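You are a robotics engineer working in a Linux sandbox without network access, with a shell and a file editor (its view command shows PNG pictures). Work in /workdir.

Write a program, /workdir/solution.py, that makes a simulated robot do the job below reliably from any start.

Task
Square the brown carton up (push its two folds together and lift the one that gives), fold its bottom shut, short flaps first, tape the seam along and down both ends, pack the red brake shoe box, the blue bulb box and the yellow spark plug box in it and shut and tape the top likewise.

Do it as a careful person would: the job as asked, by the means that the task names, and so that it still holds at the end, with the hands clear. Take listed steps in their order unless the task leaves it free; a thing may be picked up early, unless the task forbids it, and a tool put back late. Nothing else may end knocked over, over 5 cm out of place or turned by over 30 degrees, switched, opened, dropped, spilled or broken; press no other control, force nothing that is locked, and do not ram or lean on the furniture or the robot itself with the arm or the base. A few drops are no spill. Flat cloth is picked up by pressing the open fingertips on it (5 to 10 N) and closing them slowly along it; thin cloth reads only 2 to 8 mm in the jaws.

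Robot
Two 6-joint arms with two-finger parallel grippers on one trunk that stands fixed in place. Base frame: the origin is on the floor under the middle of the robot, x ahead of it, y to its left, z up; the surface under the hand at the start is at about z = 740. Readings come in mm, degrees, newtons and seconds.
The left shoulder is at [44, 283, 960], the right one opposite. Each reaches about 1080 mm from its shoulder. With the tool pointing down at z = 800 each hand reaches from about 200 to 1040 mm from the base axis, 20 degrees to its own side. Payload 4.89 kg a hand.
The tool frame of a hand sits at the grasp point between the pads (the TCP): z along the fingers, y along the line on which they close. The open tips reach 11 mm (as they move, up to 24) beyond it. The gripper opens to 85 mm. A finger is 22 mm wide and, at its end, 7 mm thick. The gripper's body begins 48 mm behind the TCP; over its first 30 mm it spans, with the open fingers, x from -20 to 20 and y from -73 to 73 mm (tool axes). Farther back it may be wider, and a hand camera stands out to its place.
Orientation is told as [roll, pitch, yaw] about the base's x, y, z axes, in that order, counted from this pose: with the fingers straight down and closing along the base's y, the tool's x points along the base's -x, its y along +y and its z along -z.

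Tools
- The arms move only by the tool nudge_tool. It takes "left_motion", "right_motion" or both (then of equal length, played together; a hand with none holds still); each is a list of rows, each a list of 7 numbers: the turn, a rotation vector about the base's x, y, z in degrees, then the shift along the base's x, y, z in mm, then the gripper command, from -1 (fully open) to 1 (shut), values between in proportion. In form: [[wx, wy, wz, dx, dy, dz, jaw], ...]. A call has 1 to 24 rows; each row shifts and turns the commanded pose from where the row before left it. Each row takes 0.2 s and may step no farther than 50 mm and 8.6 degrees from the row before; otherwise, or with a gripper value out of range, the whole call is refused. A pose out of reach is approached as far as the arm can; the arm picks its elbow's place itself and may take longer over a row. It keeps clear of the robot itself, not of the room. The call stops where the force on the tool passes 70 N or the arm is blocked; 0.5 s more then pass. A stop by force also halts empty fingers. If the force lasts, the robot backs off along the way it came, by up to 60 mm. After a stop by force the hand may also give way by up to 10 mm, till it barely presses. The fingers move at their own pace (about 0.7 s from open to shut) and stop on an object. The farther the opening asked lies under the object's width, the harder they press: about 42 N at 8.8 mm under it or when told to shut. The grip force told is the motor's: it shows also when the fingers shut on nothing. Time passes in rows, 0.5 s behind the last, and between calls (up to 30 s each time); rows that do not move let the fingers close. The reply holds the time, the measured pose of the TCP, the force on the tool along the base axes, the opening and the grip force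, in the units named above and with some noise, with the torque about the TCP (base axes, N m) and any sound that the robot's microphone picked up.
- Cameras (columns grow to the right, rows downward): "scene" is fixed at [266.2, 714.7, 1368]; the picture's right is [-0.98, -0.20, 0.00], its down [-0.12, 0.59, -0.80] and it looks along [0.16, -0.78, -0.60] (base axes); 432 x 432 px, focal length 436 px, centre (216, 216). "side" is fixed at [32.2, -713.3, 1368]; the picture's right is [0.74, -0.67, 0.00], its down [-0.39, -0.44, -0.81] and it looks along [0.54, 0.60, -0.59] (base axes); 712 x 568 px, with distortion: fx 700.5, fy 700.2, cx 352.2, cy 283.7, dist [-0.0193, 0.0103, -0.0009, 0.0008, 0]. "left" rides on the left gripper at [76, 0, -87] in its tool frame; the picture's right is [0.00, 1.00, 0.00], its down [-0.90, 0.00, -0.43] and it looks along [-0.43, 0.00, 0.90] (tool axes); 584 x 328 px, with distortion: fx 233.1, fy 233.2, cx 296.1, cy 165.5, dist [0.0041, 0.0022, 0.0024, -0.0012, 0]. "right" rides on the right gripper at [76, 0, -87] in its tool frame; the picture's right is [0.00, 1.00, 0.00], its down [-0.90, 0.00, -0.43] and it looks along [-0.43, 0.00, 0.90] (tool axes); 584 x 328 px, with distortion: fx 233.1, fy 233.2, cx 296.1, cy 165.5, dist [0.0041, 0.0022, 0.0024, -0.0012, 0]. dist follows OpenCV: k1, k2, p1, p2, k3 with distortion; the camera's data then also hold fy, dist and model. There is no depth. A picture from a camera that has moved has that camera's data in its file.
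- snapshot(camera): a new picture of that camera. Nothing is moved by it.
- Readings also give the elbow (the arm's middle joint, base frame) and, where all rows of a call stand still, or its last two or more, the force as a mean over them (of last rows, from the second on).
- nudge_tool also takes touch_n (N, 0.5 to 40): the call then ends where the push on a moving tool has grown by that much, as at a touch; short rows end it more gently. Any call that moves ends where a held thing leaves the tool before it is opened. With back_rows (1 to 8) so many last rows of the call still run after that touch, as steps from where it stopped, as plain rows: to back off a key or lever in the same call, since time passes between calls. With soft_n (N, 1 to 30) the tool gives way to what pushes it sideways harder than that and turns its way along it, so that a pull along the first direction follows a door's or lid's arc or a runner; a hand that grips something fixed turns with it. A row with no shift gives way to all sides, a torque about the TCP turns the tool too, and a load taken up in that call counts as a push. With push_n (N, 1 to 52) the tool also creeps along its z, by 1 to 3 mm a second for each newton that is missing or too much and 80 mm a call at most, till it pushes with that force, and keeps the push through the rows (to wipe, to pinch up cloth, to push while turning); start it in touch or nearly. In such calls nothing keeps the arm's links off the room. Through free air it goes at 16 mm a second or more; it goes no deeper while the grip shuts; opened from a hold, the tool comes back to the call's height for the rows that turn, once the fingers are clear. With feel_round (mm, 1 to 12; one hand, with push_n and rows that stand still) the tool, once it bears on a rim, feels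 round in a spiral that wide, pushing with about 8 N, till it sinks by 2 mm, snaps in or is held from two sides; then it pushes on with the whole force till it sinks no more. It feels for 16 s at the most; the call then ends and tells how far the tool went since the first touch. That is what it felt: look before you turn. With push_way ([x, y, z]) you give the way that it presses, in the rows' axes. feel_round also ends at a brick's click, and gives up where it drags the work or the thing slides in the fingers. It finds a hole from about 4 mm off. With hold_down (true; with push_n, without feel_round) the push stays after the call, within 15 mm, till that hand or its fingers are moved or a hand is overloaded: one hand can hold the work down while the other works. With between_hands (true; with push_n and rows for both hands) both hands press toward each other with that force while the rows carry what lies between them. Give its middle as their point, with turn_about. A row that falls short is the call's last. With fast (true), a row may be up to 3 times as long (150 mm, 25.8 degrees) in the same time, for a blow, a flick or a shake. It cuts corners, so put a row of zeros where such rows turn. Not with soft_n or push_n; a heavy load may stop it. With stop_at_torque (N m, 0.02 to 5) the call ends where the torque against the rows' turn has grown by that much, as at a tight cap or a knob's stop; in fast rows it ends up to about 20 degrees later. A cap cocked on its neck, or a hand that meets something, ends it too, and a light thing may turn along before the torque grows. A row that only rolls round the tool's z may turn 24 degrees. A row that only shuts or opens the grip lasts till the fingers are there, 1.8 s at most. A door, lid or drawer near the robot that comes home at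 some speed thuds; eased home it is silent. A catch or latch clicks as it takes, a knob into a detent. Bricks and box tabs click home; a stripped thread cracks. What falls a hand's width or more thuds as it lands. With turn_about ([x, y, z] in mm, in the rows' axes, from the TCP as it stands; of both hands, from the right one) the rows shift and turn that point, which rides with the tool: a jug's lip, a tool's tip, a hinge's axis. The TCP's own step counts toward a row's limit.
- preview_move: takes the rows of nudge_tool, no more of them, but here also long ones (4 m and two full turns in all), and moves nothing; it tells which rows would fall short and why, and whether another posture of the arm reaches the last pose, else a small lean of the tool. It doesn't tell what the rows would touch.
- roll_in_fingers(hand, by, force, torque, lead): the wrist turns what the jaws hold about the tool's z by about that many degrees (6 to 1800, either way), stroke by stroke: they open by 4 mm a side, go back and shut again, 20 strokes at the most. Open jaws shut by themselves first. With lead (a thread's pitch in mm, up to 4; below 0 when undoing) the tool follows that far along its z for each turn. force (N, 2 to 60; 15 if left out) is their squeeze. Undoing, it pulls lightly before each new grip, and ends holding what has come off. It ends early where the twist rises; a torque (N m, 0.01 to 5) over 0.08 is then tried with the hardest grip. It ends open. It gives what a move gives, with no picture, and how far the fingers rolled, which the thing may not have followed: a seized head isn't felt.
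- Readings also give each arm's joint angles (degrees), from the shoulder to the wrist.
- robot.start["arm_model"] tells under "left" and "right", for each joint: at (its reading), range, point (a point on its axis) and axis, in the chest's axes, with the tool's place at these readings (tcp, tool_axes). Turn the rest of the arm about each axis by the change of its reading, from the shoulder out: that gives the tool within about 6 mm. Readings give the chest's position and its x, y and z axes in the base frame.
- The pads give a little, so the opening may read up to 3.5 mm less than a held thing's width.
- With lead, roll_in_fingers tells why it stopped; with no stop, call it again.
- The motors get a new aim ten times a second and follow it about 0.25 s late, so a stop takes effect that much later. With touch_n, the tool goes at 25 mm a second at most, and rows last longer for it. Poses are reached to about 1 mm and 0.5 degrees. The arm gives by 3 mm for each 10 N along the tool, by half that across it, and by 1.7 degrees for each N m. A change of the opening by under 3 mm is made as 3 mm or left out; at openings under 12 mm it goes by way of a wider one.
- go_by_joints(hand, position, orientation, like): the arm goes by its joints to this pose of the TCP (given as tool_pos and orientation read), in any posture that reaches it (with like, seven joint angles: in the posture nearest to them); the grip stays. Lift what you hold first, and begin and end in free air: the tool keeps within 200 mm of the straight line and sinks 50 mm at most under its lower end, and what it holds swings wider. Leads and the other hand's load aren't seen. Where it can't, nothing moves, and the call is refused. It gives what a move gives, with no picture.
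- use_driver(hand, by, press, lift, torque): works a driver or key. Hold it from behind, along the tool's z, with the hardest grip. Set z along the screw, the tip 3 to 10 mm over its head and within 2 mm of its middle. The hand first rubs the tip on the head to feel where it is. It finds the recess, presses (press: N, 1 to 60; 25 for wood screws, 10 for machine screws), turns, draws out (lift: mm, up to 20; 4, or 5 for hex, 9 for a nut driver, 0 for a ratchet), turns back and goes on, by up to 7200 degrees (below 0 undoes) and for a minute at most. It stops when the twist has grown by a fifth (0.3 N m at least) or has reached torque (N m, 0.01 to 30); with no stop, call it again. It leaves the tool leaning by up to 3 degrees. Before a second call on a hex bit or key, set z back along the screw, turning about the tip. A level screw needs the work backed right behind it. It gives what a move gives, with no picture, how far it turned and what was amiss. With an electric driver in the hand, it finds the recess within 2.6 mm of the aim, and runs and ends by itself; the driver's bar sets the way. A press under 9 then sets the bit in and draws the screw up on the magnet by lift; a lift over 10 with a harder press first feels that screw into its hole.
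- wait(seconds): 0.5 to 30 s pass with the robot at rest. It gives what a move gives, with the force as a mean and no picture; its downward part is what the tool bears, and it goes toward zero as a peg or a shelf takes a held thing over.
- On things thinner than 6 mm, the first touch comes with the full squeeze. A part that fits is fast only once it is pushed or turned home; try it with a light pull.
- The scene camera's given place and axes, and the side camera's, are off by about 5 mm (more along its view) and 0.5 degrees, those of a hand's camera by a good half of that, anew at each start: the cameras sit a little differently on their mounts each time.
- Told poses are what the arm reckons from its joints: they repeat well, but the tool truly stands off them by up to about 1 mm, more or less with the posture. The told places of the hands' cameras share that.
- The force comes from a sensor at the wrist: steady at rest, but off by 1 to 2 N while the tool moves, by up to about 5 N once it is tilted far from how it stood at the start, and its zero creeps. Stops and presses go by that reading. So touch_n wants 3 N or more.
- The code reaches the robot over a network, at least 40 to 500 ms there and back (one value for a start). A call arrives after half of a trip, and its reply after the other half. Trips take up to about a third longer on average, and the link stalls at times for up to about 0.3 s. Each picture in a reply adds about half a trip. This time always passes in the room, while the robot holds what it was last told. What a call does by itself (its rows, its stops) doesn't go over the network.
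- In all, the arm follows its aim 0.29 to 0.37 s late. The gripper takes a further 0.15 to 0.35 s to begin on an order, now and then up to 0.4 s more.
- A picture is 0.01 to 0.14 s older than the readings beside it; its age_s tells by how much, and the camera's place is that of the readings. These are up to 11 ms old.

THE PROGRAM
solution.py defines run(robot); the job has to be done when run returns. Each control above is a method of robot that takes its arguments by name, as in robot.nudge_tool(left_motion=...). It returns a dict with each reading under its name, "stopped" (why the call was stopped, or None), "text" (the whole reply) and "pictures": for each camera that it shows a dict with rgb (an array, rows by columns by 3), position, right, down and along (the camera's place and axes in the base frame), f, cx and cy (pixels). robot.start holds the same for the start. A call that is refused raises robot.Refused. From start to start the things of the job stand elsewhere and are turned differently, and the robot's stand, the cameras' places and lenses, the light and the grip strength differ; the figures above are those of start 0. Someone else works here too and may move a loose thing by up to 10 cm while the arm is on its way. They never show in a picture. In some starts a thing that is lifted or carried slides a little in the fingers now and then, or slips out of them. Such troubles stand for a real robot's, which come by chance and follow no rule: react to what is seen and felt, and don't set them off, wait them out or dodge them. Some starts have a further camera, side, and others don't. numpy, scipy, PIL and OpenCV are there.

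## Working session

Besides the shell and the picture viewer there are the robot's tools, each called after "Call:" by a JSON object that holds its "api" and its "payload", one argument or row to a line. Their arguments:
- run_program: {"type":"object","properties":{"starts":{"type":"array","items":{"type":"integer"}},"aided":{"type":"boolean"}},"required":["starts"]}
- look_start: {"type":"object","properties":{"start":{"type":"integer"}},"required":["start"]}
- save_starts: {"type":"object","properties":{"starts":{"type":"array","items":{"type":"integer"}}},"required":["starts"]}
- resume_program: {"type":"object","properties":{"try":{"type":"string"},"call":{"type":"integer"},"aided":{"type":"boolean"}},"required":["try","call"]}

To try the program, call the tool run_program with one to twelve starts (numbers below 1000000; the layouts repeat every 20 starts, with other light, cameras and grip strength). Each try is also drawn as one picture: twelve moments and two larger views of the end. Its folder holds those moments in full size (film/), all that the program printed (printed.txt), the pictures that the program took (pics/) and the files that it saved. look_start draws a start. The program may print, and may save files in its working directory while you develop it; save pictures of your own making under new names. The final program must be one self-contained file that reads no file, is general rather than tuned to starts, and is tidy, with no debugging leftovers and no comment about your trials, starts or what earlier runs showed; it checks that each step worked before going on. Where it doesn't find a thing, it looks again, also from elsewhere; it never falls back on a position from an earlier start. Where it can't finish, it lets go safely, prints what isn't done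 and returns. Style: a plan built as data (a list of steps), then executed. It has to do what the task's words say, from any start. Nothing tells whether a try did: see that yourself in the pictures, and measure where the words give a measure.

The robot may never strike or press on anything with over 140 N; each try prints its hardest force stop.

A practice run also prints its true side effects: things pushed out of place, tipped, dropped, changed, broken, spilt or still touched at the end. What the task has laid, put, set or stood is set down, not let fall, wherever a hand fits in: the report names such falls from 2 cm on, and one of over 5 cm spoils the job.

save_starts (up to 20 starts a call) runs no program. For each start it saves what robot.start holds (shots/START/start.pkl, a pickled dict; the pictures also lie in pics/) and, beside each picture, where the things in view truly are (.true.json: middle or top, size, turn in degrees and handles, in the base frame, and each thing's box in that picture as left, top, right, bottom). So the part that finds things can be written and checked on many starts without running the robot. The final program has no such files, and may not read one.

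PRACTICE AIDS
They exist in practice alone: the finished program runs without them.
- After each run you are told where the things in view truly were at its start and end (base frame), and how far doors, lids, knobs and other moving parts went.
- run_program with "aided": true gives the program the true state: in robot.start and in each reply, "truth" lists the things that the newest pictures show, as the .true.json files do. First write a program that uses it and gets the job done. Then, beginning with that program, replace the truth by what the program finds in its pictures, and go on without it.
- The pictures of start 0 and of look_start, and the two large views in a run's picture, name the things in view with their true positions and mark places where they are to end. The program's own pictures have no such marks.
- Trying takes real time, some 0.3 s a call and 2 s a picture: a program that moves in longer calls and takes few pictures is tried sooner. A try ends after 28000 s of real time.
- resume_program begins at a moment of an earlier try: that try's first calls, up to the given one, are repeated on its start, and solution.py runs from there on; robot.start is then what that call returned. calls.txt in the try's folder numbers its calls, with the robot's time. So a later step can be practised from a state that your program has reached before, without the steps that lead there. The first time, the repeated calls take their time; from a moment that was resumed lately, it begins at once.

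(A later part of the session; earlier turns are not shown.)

```bash
cd /workdir; cat dev/job.py
```

```text
# ---------------------------------------------------------------- the job

ROLLER_PUSH, DRAGGING_PUSH, HOLDING_PUSH = 7.0, 12.0, 24.0
CLEAR_HEIGHT = TABLE + 215
TRIES = 6


def survey_views(hand):
    side, y = (1, 130) if hand == 'left' else (-1, -440)
    return [view(vec(380, y, 1270), (350, y, TABLE), -X),
            view(vec(520, y - side * 40, 1200), (480, y - side * 160, TABLE), side * Y),
            view(vec(440, y - side * 110, 1200), (500, y - side * 40, TABLE), -side * Y),
            view(vec(420, y, 1270), (760, y, TABLE), -X)]


class Job(Arms):
    """The steps of the plan. Each raises Trouble where it did not work out, and may then be tried again."""

    def __init__(self, robot):
        super().__init__(robot)
        self.blocks['shelf'] = Block(pose((890, 0, 1475)), (200, 1000, 100))
        self.mounts, self.tints = {h: np.eye(4) for h in HANDS}, {}
        self.carton, self.gun, self.boxes = Carton(), Gun(), {hue: Box(hue) for hue in BOX_SIZES}
        self.held = {}
        self.turning = self.closing = self.way = None
        self.jumbled = False

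    def attempt(self, step, *details):
        """Run a step once. Returns what went wrong, or None."""
        try:
            step(self, *details)
        except (Trouble, self.robot.Refused) as trouble:
            return str(trouble)
        return None

    def do(self, name, step, *details):
        """Run a step till it works, letting go after each failure. False if it never does."""
        for _ in range(TRIES):
            trouble = self.attempt(step, *details)
            if trouble is None:
                return True
            print('Could not %s: %s.' % (name, trouble))
            if all(self.attempt(Job.let_go) for _ in range(2)):
                return False
        return False

    def let_go(self):
        """Ease off whatever the hands press on, lift them clear, and put back what they hold."""
        self.wait()
        self.aim = {h: self.pose(h) for h in HANDS}
        pressing = [h for h in HANDS if np.linalg.norm(self.force(h)) > 12 and h not in self.holding_down]
        if len(pressing) == 2:
            self.run({h: shifted(self.aim[h], -15 * Z) for h in HANDS}, step=3, touch_n=4)
        if pressing:
            self.run({h: shifted(self.aim[h], 22 * unit(self.force(h))) for h in pressing}, step=5)
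        for hand in sorted(HANDS, key=lambda h: h not in self.held):
            thing = self.held.get(hand)
            if thing and not self.holds(hand, thing):
                thing.place = flat_pose(*(self.aim[hand] @ inv(thing.hold))[:2, 3], yaw_of(thing.place))
                self.forget(thing)
            self.lift(hand, max(CLEAR_HEIGHT, TABLE + self.carton.corners()[:, 2].max() + 20))
            if hand in self.held:
                self.put_back(thing)

    def rest(self):
        self.go(REST)

    # ------------------------------------------------------------ looking

    def snapshot(self, hand):
        return {**self.robot.snapshot(camera=hand)['pictures'][hand], 'hidden': self.in_front(hand)}

    def in_front(self, hand):
        """The hand and what it holds hide a part of its camera's picture."""
        parts, thing = hand_parts(self.width(hand)), self.held.get(hand)
        if thing:
            parts += [place(inv(thing.body @ thing.hold), points) for _, points in thing.parts]
        return [place(self.pose(hand), points) for points in parts]

    def look(self, hands):
        return [Picture(self.snapshot(h), self.tints[h], self.mounts[h]) for h in hands]

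    def survey(self):
        """Look over the table from several sides, check the cameras against each other, and find the things."""
        shots = {h: [] for h in HANDS}
        for views in zip(*map(survey_views, HANDS)):
            self.go(dict(zip(HANDS, views)))
            for h in HANDS:
                shots[h].append(self.snapshot(h))
        self.tints = {h: table_colour(np.vstack([shot['rgb'] for shot in shots[h]])) for h in HANDS}
        pictures = [Picture(shot, self.tints[h], self.mounts[h]) for h in HANDS for shot in shots[h]]
        calibrate(pictures, list(self.mounts.values()))
        for thing in (self.carton, self.gun, *self.boxes.values()):
            if not thing.spot(pictures):
                self.search(thing)
            self.blocks[thing.name] = thing
        self.carton.tell_sides(pictures)
        ground = self.blocks['ground'] = Ground(pictures, self.carton, self.gun)
        self.blocks['shelf'] = Block(pose((ground.back - 100, 0, 1475)), (200, 1000, 100))
        leaflet = Thing('leaflet', LEAFLET, 'white', (1e4, 3e5), 0.3, 90)
        if leaflet.spot(pictures):
            self.blocks['leaflet'] = Block(leaflet.place @ LEAFLET_FOOT @ pose((10, 0, 149)), (10, 210, 149))

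    def search(self, thing):
        """Look for a thing all over the table with the free hands."""
        for hand in HANDS[::-1] if thing.hand == 'right' else HANDS:
            if hand in self.held or hand in self.holding_down:
                continue
            pictures = []
            for T in survey_views(hand):
                self.go({hand: T})
                pictures += self.look([hand])
            if thing.spot(pictures, within=np.inf):
                return
        raise Trouble('the %s was not found' % thing.name)

    def close_in(self, thing, hovers, shapes=None):
        """Take hands to their poses over a thing and look at it from there; follow it if it has been moved."""
        for _ in range(4):
            goals, before = hovers(), thing.place
            self.go(goals)
            if not thing.spot(self.look(HANDS if thing is self.carton else goals), shapes=shapes):
                self.search(thing)
            elif close(before, thing.place, 8, 4):
                return
        raise Trouble('the %s does not stay put' % thing.name)

    def over(self, hand, frame, height):
        """A pose for a picture from over a frame, with the hand turned as suits the arm."""
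        views = [[view(place(frame, (x, y, height)), frame[:3, 3], heading(a))]
                 for x, y in ((0, 0), (-70, 0), (70, 0), (0, 70), (0, -70)) for a in range(0, 360, 45)]
        return views[self.easiest(hand, views)][0]

    def clutter(self):
        return {name: block for name, block in self.blocks.items() if block is not self.carton}

    # ------------------------------------------------------------ handling

    def reach(self, goals, newtons=7.0):
        """Go through these poses, expecting to feel less than that force."""
        if not self.run(goals, step=5, touch_n=newtons):
            raise Trouble('something was in the way')

    def squeeze(self, hands, goals, axis):
        """Take two hands toward each other; the force that each of them then feels."""
        self.wait()
        before = [self.force(h) for h in hands]
        self.move(by_hand(hands, goals), step=5)
        return [abs((self.force(h) - f) @ axis) for h, f in zip(hands, before)]

    def holds(self, hand, thing):
        return abs(self.width(hand) - thing.width) < 5 and self.read[hand + '_finger_force'] > 2.5

    def catch(self, hand, thing, grip, lightly):
        """Go down on a thing from just over it, and shut the fingers."""
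        self.move({hand: backed(grip, 45)})
        if self.touch(hand, grip, 9, 5) > 6:
            raise Trouble('something was in the way')
        self.grip(hand, thing.width - 3 if lightly else thing.squeeze)
        if not self.holds(hand, thing):
            self.grip(hand, thing.width + 25)
            raise Trouble('the %s was not caught' % thing.name)

    def take(self, thing):
        hand = thing.hand

        def grip(at):
            return at @ thing.body @ thing.grip

        def hover():
            twins = thing.twins(thing.place)
            thing.place = twins[self.easiest(hand, [[backed(grip(T), 100)] for T in twins])]
            self.jaw[hand] = thing.opening
            return {hand: backed(grip(thing.place), 100)}

        self.close_in(thing, hover)
        # In a light grip it swings to the better hold by its own weight.
        self.catch(hand, thing, grip(thing.place), lightly=apart(thing.grip, thing.best_hold)[1] > 1)
        thing.hold = swung(inv(thing.place @ thing.body) @ self.aim[hand], thing.best_hold)
        thing.home = thing.place @ inv(thing.astray) if thing.home is None else thing.home
        self.held[hand], self.load[hand] = self.blocks.pop(thing.name), riding(thing.spheres, thing.hold)
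        self.move({hand: thing.way_up()[1:4]}, step=15)
        if self.jaw[hand] != thing.squeeze:
            self.grip(hand, thing.squeeze)
        self.move({hand: thing.way_up()[4:]}, step=15)
        self.check_hold(thing)

    def check_hold(self, thing):
        if not self.holds(thing.hand, thing):
            raise Trouble('the %s has slipped out of the fingers' % thing.name)
        if thing is self.gun:
            hold = seen_hold(self.look([thing.hand])[0], self.pose(thing.hand), thing.hold)
            error = place(hold @ inv(thing.hold), ROLLER) - ROLLER
            in_pads = (np.abs(hold - GUN_HOLD)[:3, 3] < (45, 1, 12)).all() and apart(hold, GUN_HOLD)[1] < 35
            if in_pads and np.linalg.norm(error / (12, 1, 6)) > 1:
                thing.hold = hold

    def forget(self, thing):
        """The thing is no longer in the hand."""
        self.load[thing.hand], self.blocks[thing.name] = NO_LOAD, self.held.pop(thing.hand)

    def set_down(self, thing, goal, opening):
        """Lower a held thing till it rests, at about this pose of the tool, and open the fingers."""
        self.touch(thing.hand, shifted(goal, -12 * Z), 3.5, 3)
        if not self.holds(thing.hand, thing):
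            raise Trouble('the %s has slipped out of the fingers' % thing.name)
        self.forget(thing)
        self.grip(thing.hand, opening)

    def put_back(self, thing):
        """Lay a thing where it was taken from; if it has turned in the fingers, the table turns it back."""
        hand, thing.place = thing.hand, thing.home
        self.go({hand: thing.way_up()[-1]})
        self.check_hold(thing)
        self.move({hand: [shifted(T, 10 * Z) for T in thing.way_up()[::-1]]}, step=15)
        self.set_down(thing, thing.way_up()[0], thing.opening)
        self.move({hand: backed(self.aim[hand], 100)}, step=20)
        home, thing.home = thing.home, None
        thing.spot(self.look([hand]))
        thing.astray = inv(home) @ thing.place

    # ------------------------------------------------------------ the carton

    def drag(self, goal):
        """Slide the flat carton to a place, with two fingertips pressed on its upper long wall."""
        carton = self.carton
        presses = [pose(carton.middle() + vec(30, 0, tip_length(WIDE)), rot(Z, a) @ DOWN) for a in (-90, 90)]
        ways = np.array([[carton.place @ T, goal @ T] for T in presses])
        rooms = {h: least_room({h: (ways, hand_spheres(WIDE))}, {}) for h in HANDS}
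        hand = max(HANDS, key=lambda h: rooms[h].max())
        start, stop = ways[np.argmax(rooms[hand])]
        self.jaw[hand] = WIDE
        self.go({hand: shifted(start, 45 * Z)})
        self.touch(hand, start)
        self.move({hand: [self.aim[hand]] * 6}, push_n=DRAGGING_PUSH)
        self.shift(hand, (stop - start)[:3, 3], step=5, push_n=DRAGGING_PUSH)
        carton.place, self.aim[hand] = goal, self.pose(hand)
        self.shift(hand, 100 * Z, step=20)

    def push_folds(self):
        """Push the two folds together, lift the one that gives, and bend it over till the creases have set."""
        carton, ground = self.carton, self.blocks['ground']
        goal, mirrored = squaring_place(carton, ground, self.clutter())
        hands = HANDS[::-1] if mirrored else HANDS
        low, rising = hands
        flat, first = carton.lean == FLAT, max(carton.lean - 7, FLAT)
        roomier = dragging_place(carton.place, mirrored, ground) if flat else None
        if roomier is not None:
            self.drag(roomier)

        def hands_at(angles):
            return lifting_hands(carton, goal, angles, mirrored)

        def spread(up):
            return by_hand(hands, [shifted(beside_fold(T, ground)[0], up * Z) for T in hands_at([first])[0]])

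        self.jaw = {low: 60.0, rising: 50.0}
        self.close_in(carton, lambda: spread(60), [carton.shape])
        self.move(spread(35))
        self.reach(spread(0))
        self.move(by_hand(hands, hands_at([first]) @ pose((OVERLAP + 6) * X)), step=10)
        if min(self.squeeze(hands, hands_at([first]), carton.place[:3, 0])) < 15 and flat:
            raise Trouble('the folds were not caught')
        self.turning = goal @ pose(8 * X, rot(Z, 180 * mirrored))
        carton.maybe = [(lean, carton.roll, carton.folds) for lean in LEANS]
        self.move(by_hand(hands, hands_at([*np.arange(first + 3, 61, 2), *np.arange(62, 96, 1.5)])))
        away = shifted(backed(self.aim[low], 60), -25 * goal[:3, 0])
        self.move({low: [away, shifted(away, 200 * Z)], rising: hands_at([96, 97])[:, 1]})
        self.move({rising: hands_at(np.arange(99, 138, 2))[:, 1]})
        self.wait(3.5)
        self.move({rising: hands_at(np.arange(134, 112, -4))[:, 1]})
        self.shift(rising, 50 * goal[:3, 0] + 35 * Z, step=10)
        self.shift(rising, 50 * goal[:3, 0] + 65 * Z, step=15)
        carton.place = goal @ pose(8 * X)
        carton.reshape(*carton.maybe[-1])

    def square(self):
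        carton = self.carton

        def seen_square():
            self.close_in(carton, lambda: {'left': self.over('left', carton.place @ pose(carton.middle()), 430)})
            if carton.lean == FLAT:
                carton.tell_sides(self.look(HANDS))
            return carton.lean == 90

        if not (carton.maybe and seen_square()):
            self.push_folds()
            if not seen_square():
                raise Trouble('the carton has not stayed square')
        carton.maybe = []
        if apart(carton.place, self.turning)[1] > 90:
            carton.place = carton.twins(carton.place)[1]
            carton.reshape(carton.lean, -carton.roll, carton.folds)
        self.closing = closing_place(self.turning, self.blocks['ground'], self.clutter())

    def well_placed(self):
        """Whether the carton stands at its place, or near it with room enough."""
        at, tests = self.carton.place, closing_tests(self.blocks['ground'], self.clutter())
        return (close(at, self.closing, 6, 2.5)
                or close(at, self.closing, 48, 20) and min(test(at[None])[0] for test in tests) > 2)

    def displaced(self):
        return apart(self.carton.place, self.closing)[0] > 25 and not self.well_placed()

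    def meet_carton(self, hovers):
        """Take hands to their poses over the carton, and check that it still stands at its place."""
        self.close_in(self.carton, hovers)
        if self.displaced():
            raise Trouble('the carton has been moved')

    def stand(self, end):
        """Turn the carton, a quarter at a time, till it stands at its place with this end up."""
< truncated lines 315-317 >
...arter):
            def rated(tilt):
                room = carrying_room(start, goal[None], roll, quarter, tilt, carton.folds, self.clutter())[0]
                return min(room, ENOUGH) - abs(tilt + quarter / 2) / 10, tilt

            _, rough = max(map(rated, np.arange(-45, 46, 15) - quarter / 2))
            return max(map(rated, rough + np.arange(-10, 11, 5)))

        for _ in range(6):
            to_go = wrap(ROLL_WITH_END_UP[end] - carton.roll)
            if not to_go and self.well_placed():
                return
            plans = []
            for quarters in ([[-90, -90], [90, 90]] if abs(to_go) > 90 else [[to_go]]):
                for between in (self.turning, self.closing):
                    firsts = [[]] if close(carton.place, between, 10, 5) else [[], [0]]
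                    for rolls in [first + quarters + last for first in firsts for last in ([], [0])]:
                        stops = [carton.place] + [between] * (len(rolls) - 1) + [self.closing]
                        legs = [(a, b, carton.roll + sum(rolls[:i]), q)
                                for i, (a, b, q) in enumerate(zip(stops, stops[1:], rolls))]
                        rooms, tilts = zip(*[best_tilt(*leg) for leg in legs])
                        plans.append((min(*rooms, 15) - 3 * len(legs), stops[1], rolls[0], tilts[0]))
            self.carry(*max(plans, key=lambda plan: plan[0])[1:])
        raise Trouble('the carton does not stand at its place')

    def carry(self, goal, quarter, tilt):
        """Clamp the carton by its end walls, roll it by `quarter` on its way to the goal, and set it down."""
        carton = self.carton
        before, after = (middle_height(carton.roll + q, carton.folds) for q in (0, quarter))
        self.jaw = {h: 70.0 for h in HANDS}
        self.close_in(carton, lambda: by_hand(HANDS, carton.place @ clamp_hover(before, tilt)))
        self.move(by_hand(HANDS, carton.place @ clamp_hands(before, tilt, 15)), step=15)
        forces = self.squeeze(HANDS, carton.place @ clamp_hands(before, tilt, -8), carton.place[:3, 0])
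        if min(forces) < 10:
            raise Trouble('the carton was not caught')
        self.move(by_hand(HANDS, carrying_hands(carton.place, goal, carton.roll, quarter, tilt, carton.folds,
                                                np.linspace(0, 1, 16))), step=20)
        clamped = min(abs(self.force(h) @ goal[:3, 0]) for h in HANDS) > 10
        shapes = [(90, wrap(carton.roll + q), carton.folds) for q in ([quarter] if clamped else [quarter, 0])]
        carton.place = goal
        carton.reshape(*shapes[0])
        self.move(by_hand(HANDS, [goal @ clamp_hands(after, tilt + quarter, g) for g in (-8, 5)]), step=4)
        self.move(by_hand(HANDS, goal @ clamp_hover(after, tilt + quarter)), step=20)
        if not carton.spot(self.look(HANDS), shapes=shapes):
            raise Trouble('the carton is not where it was set down')

    def fold(self, end, kind):
        """Fold two facing flaps in, and hold them till their creases have set."""
        carton, rest = self.carton, RESTS_AT[end, kind]
        self.stand(end)
        hands = folding_hands(carton.place, end, kind, self.clutter())
        first, second = hands

        def hands_at(angles, gap_mm=0.0, up=0.0, which=HANDS):
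            poses = by_hand(hands, [carton.rim(end) @ pose(up * Z) @ flap_hands(kind, a, gap_mm) for a in angles])
            return {h: poses[h] for h in which}

        def push(which, start, stop):
            if not start:
                self.move(hands_at([0], 20, 30, which))
                self.reach(hands_at([0], 20, 0, which))
            self.reach(hands_at(np.linspace(start, stop, 12), which=which), 25)

        self.jaw = {h: 50.0 for h in HANDS}
        self.meet_carton(lambda: {h: T[0] for h, T in hands_at([0], 20, 60).items()})
        if (end, kind) == (TOP, LONG_FLAPS):
            # The short flaps stand proud here, and a long flap would jam against their edges.
            self.jaw[second] = WIDE
            self.move({second: [carton.rim(end) @ keeping_hand(up) for up in (125, 50)]}, step=25)
            self.reach({second: carton.rim(end) @ keeping_hand(-10)}, 12)
            push([first], 0, COVERING)
            self.move({second: carton.rim(end) @ keeping_hand(125)}, step=25)
            self.jaw[second] = 50.0
            self.move(hands_at([0], 20, 60, [second]))
            push([second], 0, COVERING)
            push(hands, COVERING, PUSHED_TO[end, kind])
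        else:
            push(hands, 0, PUSHED_TO[end, kind])
        self.wait(5)
        self.move(hands_at(np.linspace(PUSHED_TO[end, kind], rest - 30, 9)), step=20)
        self.move(hands_at([rest - 30], 10, 80))
        carton.reshape(*carton.folded((end, kind), rest))
        shapes = [carton.shape] + [carton.folded((end, kind, side), 0) for side in (0, 1)]
        if not carton.spot(self.look(HANDS), shapes=shapes) or carton.folds[end, kind].min() < rest:
            raise Trouble('a flap is not folded in')

    # ------------------------------------------------------------ the tape

    def recover_gun(self):
        """After a fall, see to it that the gun lies on its plate again, about where it was taken from."""
        gun = self.gun

        def hover():
            hand = 'left' if gun.place[1, 3] > 0 else 'right'
            return {hand: self.over(hand, gun.place @ pose(70 * X), 330)}

        for _ in range(5):
            self.close_in(gun, hover)
            if gun.posture == ON_PLATE and close(gun.place, gun.home, 90, 25):
                return
            tall = {name: block for name, block in self.blocks.items() if name in ('carton', 'leaflet', 'shelf')}
            self.fetch_gun(*fetching_plan(gun, self.blocks['ground'], tall))
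        raise Trouble('the gun does not lie as it should')

    def fetch_gun(self, hand, goal, way):
        """Bring the gun to a goal hanging in a light grip, in which it swings as it is drawn up and laid down."""
        gun, (grip, rising, hanging, *laying) = self.gun, way
        self.jaw[hand] = gun.width + 30
        self.go({hand: backed(grip, 110)})
        self.catch(hand, gun, grip, lightly=True)
        self.load[hand] = HANGING_SPHERES
        del self.blocks[gun.name]
        try:
            self.move({hand: [rising, hanging]}, step=15)
            self.go({hand: shifted(laying[0], 90 * Z)})
            gun.place = goal
            self.move({hand: shifted(laying[0], 45 * Z)}, step=15)
            self.touch(hand, shifted(laying[0], -20 * Z), 3.5, 3)
            self.move({hand: laying}, step=12)
        finally:
            self.load[hand], self.blocks[gun.name] = NO_LOAD, gun
        self.grip(hand, gun.width + 14)
        self.move({hand: backed(self.aim[hand], 110)}, step=15)
        gun.reshape(ON_PLATE)

    def hold_flaps(self, rim, hold, angles):
        """Press both long flaps shut, and the carton on the table, with two fingertips of the left hand."""
        for angle in angles:
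            T, self.jaw['left'] = holding_hand(*hold, angle)
            self.move({'left': rim @ T}, step=10)
        self.hold_down('left', HOLDING_PUSH)
        if apart(self.aim['left'], rim @ T)[0] > 12:
            raise Trouble('the flaps are not under the fingers')

    def roll(self, rim, start, stop, way, lean):
        """Press the roller on and roll it along with an even push; yields each place that it gets to."""
        def roller(point, depth):
            return rim @ gun_at(*(point + depth * vec(*way)), lean) @ self.gun.hold

        def lacking():
            return ROLLER_PUSH + (self.force('right') - unloaded) @ rim[:3, :3] @ vec(way[0], 0, way[1])

        self.move({'right': roller(start, -16)}, step=20)
        self.wait()
        unloaded, opening, self.sounds = self.force('right'), self.width('right'), ''
        depth = 24 - self.touch('right', roller(start, 24), 3.5, 3)
        if depth > 22:
            raise Trouble('the roller did not meet the carton')
        self.move({'right': roller(start, depth)})
        give = 1.0 if way[0] else 0.33
        for _ in range(6):
            if abs(lacking()) > 1.2 and self.width('right') < opening + 0.5:
                depth += give * np.clip(lacking(), -4, 4)
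                self.move({'right': roller(start, depth)})
        for point in np.linspace(start, stop, int(np.linalg.norm(np.subtract(stop, start)) / 20) + 2)[1:]:
            self.move({'right': roller(point, depth)}, step=6)
            depth += np.clip(lacking() / 7, -1.5, 1.5)
            if np.linalg.norm(point - start) > 45 + 45 * self.sounds.count('rip'):
                self.move({'right': roller(point, -14)}, step=6)
                raise Trouble('no tape is heard coming off the roll')
            yield point + depth * vec(*way)

    def tape(self, end):
        """Lay one strip up the first end, along the seam and down the second end."""
        carton, gun = self.carton, self.gun

        def guide(stops):
            self.move({'right': [rim @ gun_at(*stop) @ gun.hold for stop in stops]}, step=15, turn=5)
            self.check_hold(gun)

        self.stand(end)
        if gun.home is not None:
            self.recover_gun()
        sprung, shut = carton.folded((end, LONG_FLAPS), RESTS_AT[end, LONG_FLAPS]), carton.folded(end, 90)
        carton.maybe = [sprung, shut]
        self.jaw['left'] = WIDE
        self.meet_carton(lambda: {'left': carton.rim(end) @ shifted(holding_hand(*FIRST_HOLD, 45)[0], 60 * Z)})
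        self.hold_flaps(carton.rim(end), FIRST_HOLD, (45, 55, 64, 73, 82, 91))
        self.close_in(carton, lambda: {'right': self.over('right', carton.rim(end), 280)}, [shut])
        carton.align_seam(end, *self.look(['right']))
        carton.reshape(*sprung)
        rim = carton.rim(end)
        self.take(gun)
        self.travel('right', rim @ gun_at(*GUN_ARRIVES) @ gun.hold)
        self.check_hold(gun)
        if apart(gun.hold, GUN_HOLD)[1] > 8:
            raise Trouble('the gun has turned in the fingers')
        list(self.roll(rim, *FIRST_END))
        guide(ROUND_FIRST_EDGE)
        seam = self.roll(rim, *SEAM)
        next(along for along, _ in seam if along > FIRST_HOLD_UNTIL - 5)
        carton.reshape(*shut)
        self.shift('left', 25 * Z, step=10)
        self.move({'left': shifted(backed(self.aim['left'], 120), -60 * rim[:3, 1])})
        next(along for along, _ in seam if along > SECOND_HOLD_FROM - 5)
        T, self.jaw['left'] = holding_hand(*SECOND_HOLD)
        self.travel('left', rim @ shifted(T, 50 * Z))
        self.hold_flaps(rim, SECOND_HOLD, [90])
        rim = shifted(rim, (list(seam)[-1][1] - ON_SEAM) * Z)
        guide(ROUND_SECOND_EDGE)
        list(self.roll(rim, *SECOND_END))
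        guide(GUN_LEAVES)
        self.shift('left', 60 * Z, step=15)
        self.put_back(gun)
        self.check_tape(end)

    def check_tape(self, end):
        """Look at the seam from over both ends."""
        carton = self.carton
        hands = folding_hands(carton.place, end, SHORT_FLAPS, self.clutter())
        self.jaw = {h: WIDE for h in HANDS}
        self.go(by_hand(hands, carton.rim(end) @ pose(60 * Z) @ flap_hands(SHORT_FLAPS, 0, 20)))
        pictures = self.look(HANDS)
        if not carton.spot(pictures, shapes=[carton.shape]) or min(carton.tape_seen(end, pictures)) < 0.7:
            raise Trouble('the tape does not cover the seam and both ends')
        carton.maybe = []

    # ------------------------------------------------------------ the boxes

    def pack(self, hue):
        """Set a box down at its spot. Once one has fallen in, the rest go where there is most room, or on top of it."""
        box, carton = self.boxes[hue], self.carton
        packed = [other for other in self.boxes.values() if other.name not in self.blocks]

        def room(way):
            middles = place(carton.place @ packed_pose(hue, box.size, way), box.spheres[:, :3])
            beside = [(other.distance(middles) - box.spheres[:, 3]).min() for other in packed]
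            return min([*packing_room(carton.place[None], way, self.clutter()), *beside])

        def hands():
            return carton.place @ packing_hands(hue, box.size, self.way)

        def outside(at):
            return carton.distance(at[:3, 3] + 30 * Z)

        def seen_inside():
            self.go({'left': hands()[0]})
            picture, = self.look(['left'])
            patches = [T for T in picture.patches(hue, TABLE + 40, *box.area) if outside(T) < -15]
            if patches:
                box.place = patches[0]
                box.spot([picture], 60, [(2 * CARD, side) for side in (False, True)])
            return bool(patches)

        if self.way is None or self.jumbled:
            self.way = max(range(4), key=room)
        lost_near = box.home is not None and outside(box.place) < 100
        if lost_near and seen_inside():
            self.jumbled = True
        else:
            if lost_near:
                self.search(box)
            if self.displaced():
                self.stand(TOP)
            self.take(box)
            self.meet_carton(lambda: {'left': hands()[0]})
            self.check_hold(box)
            above, between_flaps, over, down = hands()
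            self.run({'left': [between_flaps, over, shifted(down, 16 * Z)]}, step=5, touch_n=10)
            higher = (self.aim['left'] - down)[2, 3] - 16
            if higher > (40 if self.jumbled else 1):
                raise Trouble('something was in the way')
            box.place = flat_pose(*down[:2, 3], yaw_of(down))
            self.set_down(box, shifted(self.aim['left'], -16 * Z), box.width + 8)
            self.move({'left': [shifted(over, higher * Z), shifted(between_flaps, higher * Z), above]}, step=20)
            if not seen_inside():
                raise Trouble('the %s is not in the carton' % box.name)
        del self.blocks[box.name]


PLAN = [('look over the table', Job.survey),
        ('square the carton up', Job.square),
        ('stand it bottom up', Job.stand, BOTTOM),
        ('fold the short bottom flaps', Job.fold, BOTTOM, SHORT_FLAPS),
        ('fold the long bottom flaps', Job.fold, BOTTOM, LONG_FLAPS),
        ('tape the bottom', Job.tape, BOTTOM),
        ('stand it upright', Job.stand, TOP),
        ('pack the red brake shoe box', Job.pack, 'red'),
        ('pack the blue bulb box', Job.pack, 'blue'),
        ('pack the yellow spark plug box', Job.pack, 'yellow'),
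        ('fold the short top flaps', Job.fold, TOP, SHORT_FLAPS),
        ('fold the long top flaps', Job.fold, TOP, LONG_FLAPS),
        ('tape the top', Job.tape, TOP),
        ('take the hands away', Job.rest)]


def run(robot):
    job = Job(robot)
    for number, entry in enumerate(PLAN):
        if not job.do(*entry):
            print('Not done: %s.' % '; '.join(name for name, *_ in PLAN[number:-1]))
            job.attempt(Job.rest)
            return
    print('The carton is packed, shut and taped.')
```

```bash
cd /workdir; cat dev/motion.py; cat dev/places.py | sed -n 150,223p
```

```text
# ---------------------------------------------------------------- moving

class Trouble(Exception):
    """A step did not work out."""


JOINT_SWEEP = vec(1.6, 1.6, 1.2, 0.8, 0.8, 0.5)
DOWN = np.diag([-1.0, 1.0, -1.0])
SHUT, WIDE, FINGER = 0.0, 85.0, 22.0
NO_LOAD = np.zeros((0, 4))
REST = {'left': pose((400, 330, 1150), DOWN), 'right': pose((400, -520, 1150), DOWN)}


class Arms:
    """The two arms: their commanded poses, their readings, and moves that keep clear of the known things."""

    def __init__(self, robot):
        self.robot, self.read = robot, dict(robot.start)
        self.aim = {h: self.pose(h) for h in HANDS}
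        self.jaw = {h: SHUT if self.read[h + '_finger_force'] > 10 else min(self.width(h), WIDE) for h in HANDS}
        self.load = {h: NO_LOAD for h in HANDS}
        self.blocks = {'table': Block(pose((700, 0, TABLE - 100)), (540, 1200, 100))}
        self.random = np.random.default_rng(0)
        self.sounds, self.holding_down = '', set()

    def note(self, reply):
        self.read.update(reply)
        self.sounds += str(reply.get('heard') or '')

    def pose(self, hand):
        R = Rotation.from_euler('xyz', self.read[hand + '_orientation'], degrees=True).as_matrix()
        return pose(self.read[hand + '_tool_pos'], R @ DOWN)

    def force(self, hand):
        return np.array(self.read[hand + '_wrist_force'], float)

    def width(self, hand):
        return self.read[hand + '_grip_width']

    def wait(self, seconds=0.5):
        self.note(self.robot.wait(seconds=seconds))

    def run(self, paths, step=45.0, turn=8.0, **options):
        """Play the hands' lists of poses together. False if the robot stopped early."""
        paths = {h: [p] if np.ndim(p) == 2 else list(p) for h, p in paths.items()}
        at, moments = {h: self.aim[h] for h in paths}, []
        self.holding_down -= set(paths)
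        for goals in zip(*paths.values()):
            goals = dict(zip(paths, goals))
            n = int(max(np.ceil(np.max(np.divide(apart(at[h], goals[h]), (step, turn))) - 1e-6) for h in paths))
            n = max(n, 1)
            moments += [{h: blend(at[h], goals[h], (i + 1) / n) for h in paths} for i in range(n)]
            at = goals
        while moments:
            rows = {h: [] for h in paths}
            for moment in moments[:24]:
                for h, T in moment.items():
                    row = [*turn_between(self.aim[h], T), *(T - self.aim[h])[:3, 3], 1 - 2 * self.jaw[h] / WIDE]
                    rows[h].append([float(x) for x in row])
                    self.aim[h] = T
            self.note(self.robot.nudge_tool(**{h + '_motion': r for h, r in rows.items()}, **options))
            if 'out of reach' in self.read['text'] and not all(close(self.pose(h), self.aim[h], 6, 3) for h in paths):
                self.read['stopped'] = self.read['stopped'] or 'a pose was out of reach'
            stopped = self.read['stopped']
            if not stopped:
                moments = moments[24:]
                continue
            self.aim = {h: self.pose(h) for h in HANDS}
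            if 'held thing' not in stopped or any(len(self.load[h]) and h + ' hand' in stopped for h in paths):
                return False
            # Empty fingers have merely parted from what they were pushing: go on from here.
            done = np.argmin([sum(sum(apart(self.aim[h], m[h])) for h in paths) for m in moments[:24]])
            return self.run({h: [m[h] for m in moments[done:]] for h in paths}, step, turn, **options)
        return True

    def move(self, paths, **options):
        if not self.run(paths, **options):
            raise Trouble('a move was stopped: ' + self.read['stopped'])

    def shift(self, hand, d, **options):
        self.move({hand: shifted(self.aim[hand], d)}, **options)

    def touch(self, hand, goal, newtons=4.0, step=4.0):
        """Go toward a pose till something is felt. Returns the distance that was left to go."""
        self.run({hand: goal}, step=step, touch_n=newtons)
        return apart(self.aim[hand], goal)[0]

    def hold_down(self, hand, newtons):
        """Press straight down, and keep pressing till the hand is moved again."""
        self.move({hand: [self.aim[hand]] * 8}, push_n=newtons, push_way=[0, 0, -1], hold_down=True)
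        self.aim[hand] = self.pose(hand)
        self.holding_down.add(hand)

    def grip(self, hand, width):
        self.jaw[hand] = width
        self.move({hand: self.aim[hand]})

    def spheres(self, hand):
        return np.vstack([hand_spheres(min(max(self.jaw[hand], self.width(hand)), WIDE)), self.load[hand]])

    def between_arms(self, hand, q):
        """The gap between one arm at these joint angles and the other where it is."""
        other = OTHER[hand]
        still = arm_spheres(other, joints_for(other, self.aim[other][None]), self.spheres(other))
        return np.nan_to_num(gap(arm_spheres(hand, q, self.spheres(hand)), still), nan=999.0)

    def room(self, hand, q):
        return np.array([*clearances(hand, q, self.spheres(hand), self.blocks).values(), self.between_arms(hand, q)])

    def easiest(self, hand, choices):
        """The index of the list of poses with room enough whose first is the least way off."""
        choices = np.array(choices)
        room = least_room({hand: (choices, self.spheres(hand))}, self.blocks)
        if OTHER[hand] in self.holding_down:
            room = np.minimum(room, self.between_arms(hand, joints_for(hand, choices[:, 0])) - 12)
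        way = np.abs(joints_for(hand, choices[:, 0]) - joints_for(hand, self.aim[hand][None])) @ JOINT_SWEEP
        if room.max() < 0:
            raise Trouble('the %s hand cannot get there' % hand)
        return int(np.nanargmax(10 * np.minimum(room, 40) - way))

    def lift(self, hand, height):
        """Lift a hand till all of it is above a height, or as far as its arm has room."""
        spheres = self.spheres(hand)
        lacking = height - (place(self.aim[hand], spheres[:, :3])[:, 2] - spheres[:, 3]).min()
        poses = np.array([shifted(self.aim[hand], up * Z) for up in np.linspace(0, max(lacking, 0), 20)])
        q = joints_for(hand, poses)
        room = np.array([*clearances(hand, q, spheres, {'shelf': self.blocks['shelf']}).values(),
                         self.between_arms(hand, q)])
        free = np.cumprod((room >= np.minimum(room[:, :1] - 2, 10)).all(0)).sum()
        self.touch(hand, poses[free - 1], 20, 5)

    def go(self, goals):
        """Take the hands to their poses one after the other; an arm that is in the way goes to rest first."""
        def free(hand):
            return self.between_arms(hand, joints_for(hand, goals[hand][None]))[0]

        for hand in sorted(goals, key=free, reverse=True):
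            if free(hand) < 12 and OTHER[hand] not in self.holding_down:
                self.travel(OTHER[hand], REST[OTHER[hand]])
            self.travel(hand, goals[hand])

    def travel(self, hand, goal):
        """Take a hand to a pose along a way that keeps clear of everything known."""
        ends = joints_for(hand, np.array([self.aim[hand], goal]))
        if not (np.abs(ends[1] - JOINT_RANGE.mean(1)) <= np.ptp(JOINT_RANGE, axis=1) / 2).all():
            raise Trouble('a pose is out of reach of the %s hand' % hand)
        at_ends = self.room(hand, ends) - 4

        def line(a, b, fine):
            return np.linspace(a, b, int(np.abs((b - a) * JOINT_SWEEP).max() / fine) + 2)

        def free(a, b):
            q = line(a, b, 3.0)
            away = np.abs(q[:, None] - ends).max(-1).T
            need = np.minimum(margin, (at_ends[:, :, None] + margin / 38 * away).min(1))
            return (self.room(hand, q) >= need).all()

        for margin in (30, 14, 6):
            way = self.find_way(hand, ends, free)
            if way:
                break
        else:
            raise Trouble('no free way for the %s hand' % hand)
        for a, b in zip(way, way[1:]):
            self.move({hand: self.thin(skeleton(hand, line(a, b, 1.0))[0]) + [goal] * 2 * (b is way[-1])})
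        # Rows are steps from a commanded pose, so what the arm stands off in free air is taken out here.
        if not close(self.pose(hand), goal, 1.0, 0.4):
            self.aim[hand] = self.pose(hand)
            self.move({hand: [goal] * 2})

    def find_way(self, hand, ends, free):
        """Corners of a free way in joint space: straight, over the top, or by two growing trees."""
        start, goal = ends
        lifted = [joints_for(hand, np.array([shifted(T, up * Z) for T in skeleton(hand, ends)[0]]))
                  for up in (70, 150, 250)]
        ways = [[start, goal]] + [[start, *q[part], goal] for q in lifted if not np.isnan(q).any()
                                  for part in ([0], [1], [0, 1])]
        for way in ways:
            if all(free(a, b) for a, b in zip(way, way[1:])):
                return way
        trees = [[[start]], [[goal]]]
        for i in range(900):
            grown, other = trees[i % 2], trees[1 - i % 2]
            target = start + (goal - start) * self.random.random() + self.random.normal(0, 20 + i / 40, 6)
            branch = min(grown, key=lambda b: np.linalg.norm(b[-1] - target))
            tip = branch[-1] + (target - branch[-1]) * min(1, 25 / np.linalg.norm(target - branch[-1]))
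            if not free(branch[-1], tip):
                continue
            grown.append(branch + [tip])
            nearest = min(other, key=lambda b: np.linalg.norm(b[-1] - tip))
            if free(nearest[-1], tip):
                way = (grown[-1] + nearest[::-1])[::-1 if i % 2 else 1]
                short = [0]
                while short[-1] < len(way) - 1:
                    k = short[-1]
                    short.append(next(j for j in range(len(way) - 1, k, -1) if j == k + 1 or free(way[k], way[j])))
                return [way[k] for k in short]
        return None

    @staticmethod
    def thin(poses):
        """As few of these closely spaced poses as one row each allows."""
        kept = [poses[0]]
        for T, following in zip(poses[1:], poses[2:]):
            distance, angle = apart(kept[-1], following)
            if distance > 44 or angle > 7.9:
                kept.append(T)
        return kept[1:] + [poses[-1]]
    first, second = holding_hand(*FIRST_HOLD)[0], holding_hand(*SECOND_HOLD)[0]
    stops = [GUN_ARRIVES, (-AT_END - 16, -56, FIRST_END[3]), *ROUND_FIRST_EDGE]
    moments = [(first, T) for T in (*map(free, stops), on(FIRST_END, 1))]
    moments += [(shifted(first, 25 * Z), free((FIRST_HOLD_UNTIL, ON_SEAM, SEAM[3]))),
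                (shifted(second, 50 * Z), free((SECOND_HOLD_FROM, ON_SEAM, SEAM[3])))]
    moments += [(second, T) for T in (on(SEAM, 1), on(SECOND_END, 0), on(SECOND_END, 1), *map(free, GUN_LEAVES))]
    poses = by_hand(HANDS, (places @ pose(RIM_HEIGHT[end] * Z))[:, None, None] @ np.array(moments))
    with_gun = np.vstack([hand_spheres(HANDLE_WIDTH), riding(GUN_SPHERES, GUN_HOLD)])
    return least_room({'left': (poses['left'], hand_spheres(WIDE)), 'right': (poses['right'], with_gun)}, blocks)


def packing_hands(hue, size, way):
    """Tool poses over the carton's place: above it, inside its flaps, over the box's spot, and on it."""
    down = packed_pose(hue, size, way) @ box_grip(hue, size)
    inside = pose((0.6 * down[0, 3], -22 * down[1, 0], down[2, 3] + 48), packed_level(hue, way))
    return np.array([shifted(inside, 160 * Z), inside, shifted(down, 42 * Z), down])


def packed_level(hue, way):
    return (flat_pose(0, 0, yaw_of(packed_pose(hue, BOX_SIZES[hue], way))) @ pose(R=DOWN))[:3, :3]


def packing_room(places, way, blocks):
    moments = np.array([packing_hands(hue, size, way)[[0, 3]] for hue, size in BOX_SIZES.items()])
    high = {name: b for name, b in blocks.items() if name != 'table'}
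    return least_room({'left': (places[:, None, None] @ moments, hand_spheres(56))}, high).min(1)


def closing_tests(ground, blocks):
    """Tests of the room that the carton leaves, at a place, for folding, taping and packing."""
    def folding(choices):
        return np.min([np.max([folding_room(choices, end, kind, hands, blocks) for hands in (HANDS, HANDS[::-1])], 0)
                       for end in (BOTTOM, TOP) for kind in (SHORT_FLAPS, LONG_FLAPS)], 0)

    return [lambda c: ground.room_for(c, FOOTPRINT), lambda c: taping_room(c @ SWAY, BOTTOM, blocks),
            lambda c: taping_room(c, TOP, blocks), folding,
            lambda c: np.max([packing_room(c, way, blocks) for way in range(4)], 0)]


def closing_place(turning, ground, blocks):
    """Where the carton is to stand for folding, taping and packing."""
    def carrying(choices):
        return np.max([carrying_room(turning, choices, 0, 0, t, BOTTOM_SHUT, blocks) for t in (-45, -30, 0, 15)], 0)

    def cost(choices):
        way = np.linalg.norm(choices[:, :2, 3] - turning[:2, 3], axis=1)
        return 0.01 * way + 0.15 * ground.overhang(choices, FOOTPRINT) + 0.2 * np.abs(yaw_of(choices) + 126)

    return best_place(ground, np.arange(-330, -40, 18), np.arange(-164, -105, 7),
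                      closing_tests(ground, blocks) + [carrying], cost)[0]


def fetching_plan(gun, ground, blocks):
    """The hand that fetches the fallen gun, the place that it takes it to, and its way. From beyond the right hand's
    reach, the left hand first brings it to a free spot that both can get at."""
    def plan(hand, goal):
        ways = np.array([gun.fetching(hand, goal, lean, turn, reach)
                         for reach in (760, 660, 560) for lean, turn in ((0, 0), (25, 0), (0, 180))])
        room = np.minimum(least_room({hand: (ways[:, :, None], hand_spheres(gun.width))}, blocks).min(1),
                          least_room({hand: (ways[:, 2:3], HANGING_SPHERES)}, blocks) + 30).clip(max=20)
        return room.max(), hand, goal, ways[np.argmax(room)]

    def relay(spot, free):
        room, *rest = plan('left', spot)
        ends = spot @ np.array([pose(HANDLE_END + up * Z, DOWN) for up in (45, 380)])
        return min(room, free, least_room({'right': (ends[:, None], hand_spheres(WIDE))}, blocks).min()) - 40, *rest

    plans = [plan('right', gun.home)]
    if plans[0][0] < -20:
        spots = flat_pose(*cuboid(np.arange(250, 751, 25), np.arange(-300, 151, 25), range(-90, 121, 30)).T)
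        outline = cuboid(np.linspace(-30, 290, 9), (-40, 25, 90), (0,))
        free = np.minimum(ground.room_for(spots, outline), blocks['carton'].distance(place(spots, outline)).min(-1))
        plans += [relay(spots[i], free[i]) for i in np.argsort(-free)[:60]]
    return max(plans, key=lambda p: p[0])[1:]
```

```bash
cd /workdir; grep -n "out of reach" runs/069_start134/text.txt | head -5 | cut -c1-700; grep -n "FETCH\|TROUBLE\|OFF" runs/069_start134/log.txt | head -20 | cut -c1-220; grep -n "FETCH\|TROUBLE\|OFF" runs/069_start120/log.txt | cut -c1-220; sed -n 205,213p runs/069_start134/calls.txt | cut -c1-300
```

```text
107:154 t: 333.4 | left_tool_pos: [414.3, -279.9, 1014.4] | left_orientation: [-0.1, -46.1, -72.4] | left_wrist_force: [-0.7, 0.6, 0.9] | left_wrist_torque: [0.04, -0.01, 0.06] | left_grip_width: 67.0 | left_finger_force: 0.0 | left_joint angles: [47.9, 28.3, 0.0, 95.9, 167.6, 72.5, -17.5] | left_elbow: [190.1, 266.0, 1333.9] | right_tool_pos: [607.4, -146.8, 867.6] | right_orientation: [0.0, -0.1, -86.0] | right_wrist_force: [0.3, -0.2, 0.6] | right_wrist_torque: [0.03, 0.04, 0.0] | right_grip_width: 62.3 | right_finger_force: 0.1 | right_joint angles: [13.9, 25.4, 0.0, 101.3, 126.7, 90.1, 99.9] | right_elbow: [235.0, -369.1, 1344.0] | right hand out of reach, approached as far as the arm c
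118:167 t: 358.0 | left_tool_pos: [414.3, -279.9, 1014.4] | left_orientation: [-0.1, -46.1, -72.4] | left_wrist_force: [0.0, 0.4, 1.4] | left_wrist_torque: [0.1, 0.07, 0.0] | left_grip_width: 67.0 | left_finger_force: 0.1 | left_joint angles: [47.9, 28.3, 0.0, 95.9, 167.6, 72.5, -17.5] | left_elbow: [190.1, 266.0, 1333.9] | right_tool_pos: [605.6, -143.2, 867.3] | right_orientation: [0.0, -0.1, -85.6] | right_wrist_force: [0.4, -0.1, 0.7] | right_wrist_torque: [0.03, 0.05, -0.01] | right_grip_width: 62.3 | right_finger_force: 0.1 | right_joint angles: [14.3, 25.5, 0.0, 101.2, 126.7, 90.1, 99.9] | right_elbow: [234.9, -368.0, 1343.9] | right hand out of reach, approached as far as the arm can
127:178 t: 380.2 | left_tool_pos: [414.3, -279.9, 1015.6] | left_orientation: [-0.1, -46.1, -72.4] | left_wrist_force: [-1.3, -0.4, 1.7] | left_wrist_torque: [0.2, -0.05, 0.16] | left_grip_width: 67.0 | left_finger_force: 0.0 | left_joint angles: [47.9, 28.2, 0.0, 95.9, 167.5, 72.5, -17.5] | left_elbow: [190.1, 266.0, 1333.9] | right_tool_pos: [605.8, -142.4, 866.0] | right_orientation: [0.1, 0.1, -85.7] | right_wrist_force: [0.3, -0.6, 0.3] | right_wrist_torque: [0.1, 0.05, 0.0] | right_grip_width: 62.3 | right_finger_force: 0.0 | right_joint angles: [14.3, 25.6, 0.0, 101.3, 127.0, 89.9, 100.0] | right_elbow: [235.9, -368.1, 1342.9] | right hand out of reach, approached as far as the arm ca
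136:189 t: 402.5 | left_tool_pos: [414.4, -279.9, 1015.6] | left_orientation: [-0.1, -46.1, -72.4] | left_wrist_force: [-0.7, 0.8, 1.3] | left_wrist_torque: [0.05, 0.0, 0.08] | left_grip_width: 67.0 | left_finger_force: 0.1 | left_joint angles: [47.9, 28.2, 0.0, 95.9, 167.5, 72.5, -17.5] | left_elbow: [190.1, 266.0, 1333.9] | right_tool_pos: [605.2, -142.7, 865.9] | right_orientation: [-0.2, -0.1, -85.7] | right_wrist_force: [0.4, -0.3, 0.5] | right_wrist_torque: [0.06, 0.06, -0.01] | right_grip_width: 62.3 | right_finger_force: 0.0 | right_joint angles: [14.3, 25.6, 0.0, 101.2, 126.6, 90.1, 100.0] | right_elbow: [236.1, -368.0, 1343.1] | right hand out of reach, approached as far as the arm
145:200 t: 424.1 | left_tool_pos: [414.4, -279.9, 1015.6] | left_orientation: [-0.1, -46.1, -72.4] | left_wrist_force: [-0.5, 0.1, 0.8] | left_wrist_torque: [0.07, 0.0, 0.07] | left_grip_width: 67.0 | left_finger_force: 0.0 | left_joint angles: [47.9, 28.2, 0.0, 95.9, 167.5, 72.5, -17.5] | left_elbow: [190.1, 266.0, 1333.9] | right_tool_pos: [605.0, -141.6, 865.3] | right_orientation: [0.0, 0.1, -85.9] | right_wrist_force: [0.2, 0.1, 0.3] | right_wrist_torque: [-0.01, 0.02, -0.01] | right_grip_width: 62.3 | right_finger_force: 0.1 | right_joint angles: [14.4, 25.6, 0.0, 101.4, 127.0, 89.9, 100.3] | right_elbow: [236.2, -368.3, 1343.0] | right hand out of reach, approached as far as the arm c
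14:[30 75s]    OFF {'left': [14.3, 2.5], 'right': [15.1, 2.4]} {'left': [41.0, 37.0, 0.0, 102.0, 137.0, 92.0, -51.0], 'right': [-32.0, 15.0, 0.0, 144.0, 160.0, 92.0, -120.0]} None
58:[125 281s] TROUBLE tape (0,) injected at [ 633. -340. 1049.]
74:[137 297s] FETCH 2 (577, -272, -66) true [[609.0, -327.0, 908.0]] -71.0 90 right (350, -622, 8)
76:[141 308s] TROUBLE tape (0,) something was in the way
88:[151 326s] FETCH 3 (609, -185, -86) true [[609.0, -180.0, 772.0]] -86.0 90 right (350, -622, 8)
89:[154 333s]    OFF {'right': [0.0, 0.0]} {'right': [14.0, 25.0, 0.0, 101.0, 127.0, 90.0, 100.0]} a pose was out of reach
90:[154 333s] TROUBLE tape (0,) a move was stopped: a pose was out of reach
98:[163 349s] FETCH 2 (608, -178, -86) true [[609.0, -180.0, 772.0]] -86.0 90 right (350, -622, 8)
99:[167 358s]    OFF {'right': [0.0, 0.0]} {'right': [14.0, 26.0, 0.0, 101.0, 127.0, 90.0, 100.0]} a pose was out of reach
100:[167 358s] TROUBLE tape (0,) a move was stopped: a pose was out of reach
108:[175 372s] FETCH 2 (608, -178, -86) true [[609.0, -180.0, 772.0]] -86.0 90 right (350, -622, 8)
109:[178 380s]    OFF {'right': [0.0, 0.0]} {'right': [14.0, 26.0, 0.0, 101.0, 127.0, 90.0, 100.0]} a pose was out of reach
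110:[178 380s] TROUBLE tape (0,) a move was stopped: a pose was out of reach
118:[186 395s] FETCH 2 (608, -178, -86) true [[609.0, -180.0, 772.0]] -86.0 90 right (350, -622, 8)
119:[189 402s]    OFF {'right': [0.0, 0.0]} {'right': [14.0, 26.0, 0.0, 101.0, 127.0, 90.0, 100.0]} a pose was out of reach
120:[189 402s] TROUBLE tape (0,) a move was stopped: a pose was out of reach
128:[197 417s] FETCH 2 (608, -177, -86) true [[609.0, -180.0, 772.0]] -86.0 90 right (350, -622, 8)
129:[200 424s]    OFF {'right': [0.0, 0.0]} {'right': [14.0, 26.0, 0.0, 101.0, 127.0, 90.0, 100.0]} a pose was out of reach
130:[200 424s] TROUBLE tape (0,) a move was stopped: a pose was out of reach
138:[209 440s] FETCH 2 (608, -178, -86) true [[609.0, -180.0, 772.0]] -86.0 90 right (350, -622, 8)
14:[28 77s]    OFF {'left': [14.5, 2.3], 'right': [15.0, 2.2]} {'left': [45.0, 29.0, 0.0, 118.0, 145.0, 91.0, -18.0], 'right': [-16.0, 22.0, 0.0, 132.0, 155.0, 92.0, -133.0]} None
58:[118 291s] TROUBLE tape (0,) injected at [ 555. -328. 1141.]
70:[127 304s] FETCH 1 (655, -137, -91) true [[655.0, -136.0, 761.0]] -91.0 176 right (343, -573, -3)
73:[134 327s]    OFF {'right': [0.0, 0.0]} {'right': [-40.0, -9.0, 0.0, 110.0, 125.0, 73.0, 147.0]} stopped in row 12 (right hand): the held thing left the tool; the commanded pose is now the measured one
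74:[134 327s] TROUBLE tape (0,) a move was stopped: stopped in row 12 (right hand): the held thing left the tool; the commanded pose is now the measured one
90:[152 362s] FETCH 1 (612, -472, -39) true [[611.0, -473.0, 761.0]] -38.0 176 right (343, -573, -3)
92:[157 373s]    OFF {'right': [0.0, 0.0]} {'right': [-18.0, 21.0, 0.0, 119.0, 140.0, 90.0, 21.0]} stopped in row 3 (right hand): the held thing left the tool; the commanded pose is now the measured one
93:[157 373s] TROUBLE tape (0,) a move was stopped: stopped in row 3 (right hand): the held thing left the tool; the commanded pose is now the measured one
109:[186 437s] TROUBLE tape (0,) the tape gun was not found
121:[195 449s] FETCH 2 (614, -637, 85) true [[616.0, -637.0, 773.0]] 86.0 90 right (343, -573, -3)
143:[236 536s]    OFF {'right': [0.0, 0.0]} {'right': [-62.0, -5.0, 0.0, 160.0, 174.0, 67.0, -48.0]} a pose was out of reach
144:[236 536s] TROUBLE tape (0,) a move was stopped: a pose was out of reach
205 434.6 s nudge_tool
206 435.9 s nudge_tool
207 438.6 s nudge_tool
208 439.8 s nudge_tool
209 439.9 s snapshot
210 444.8 s nudge_tool
211 446.5 s nudge_tool
212 447.5 s nudge_tool
213 447.6 s snapshot
```

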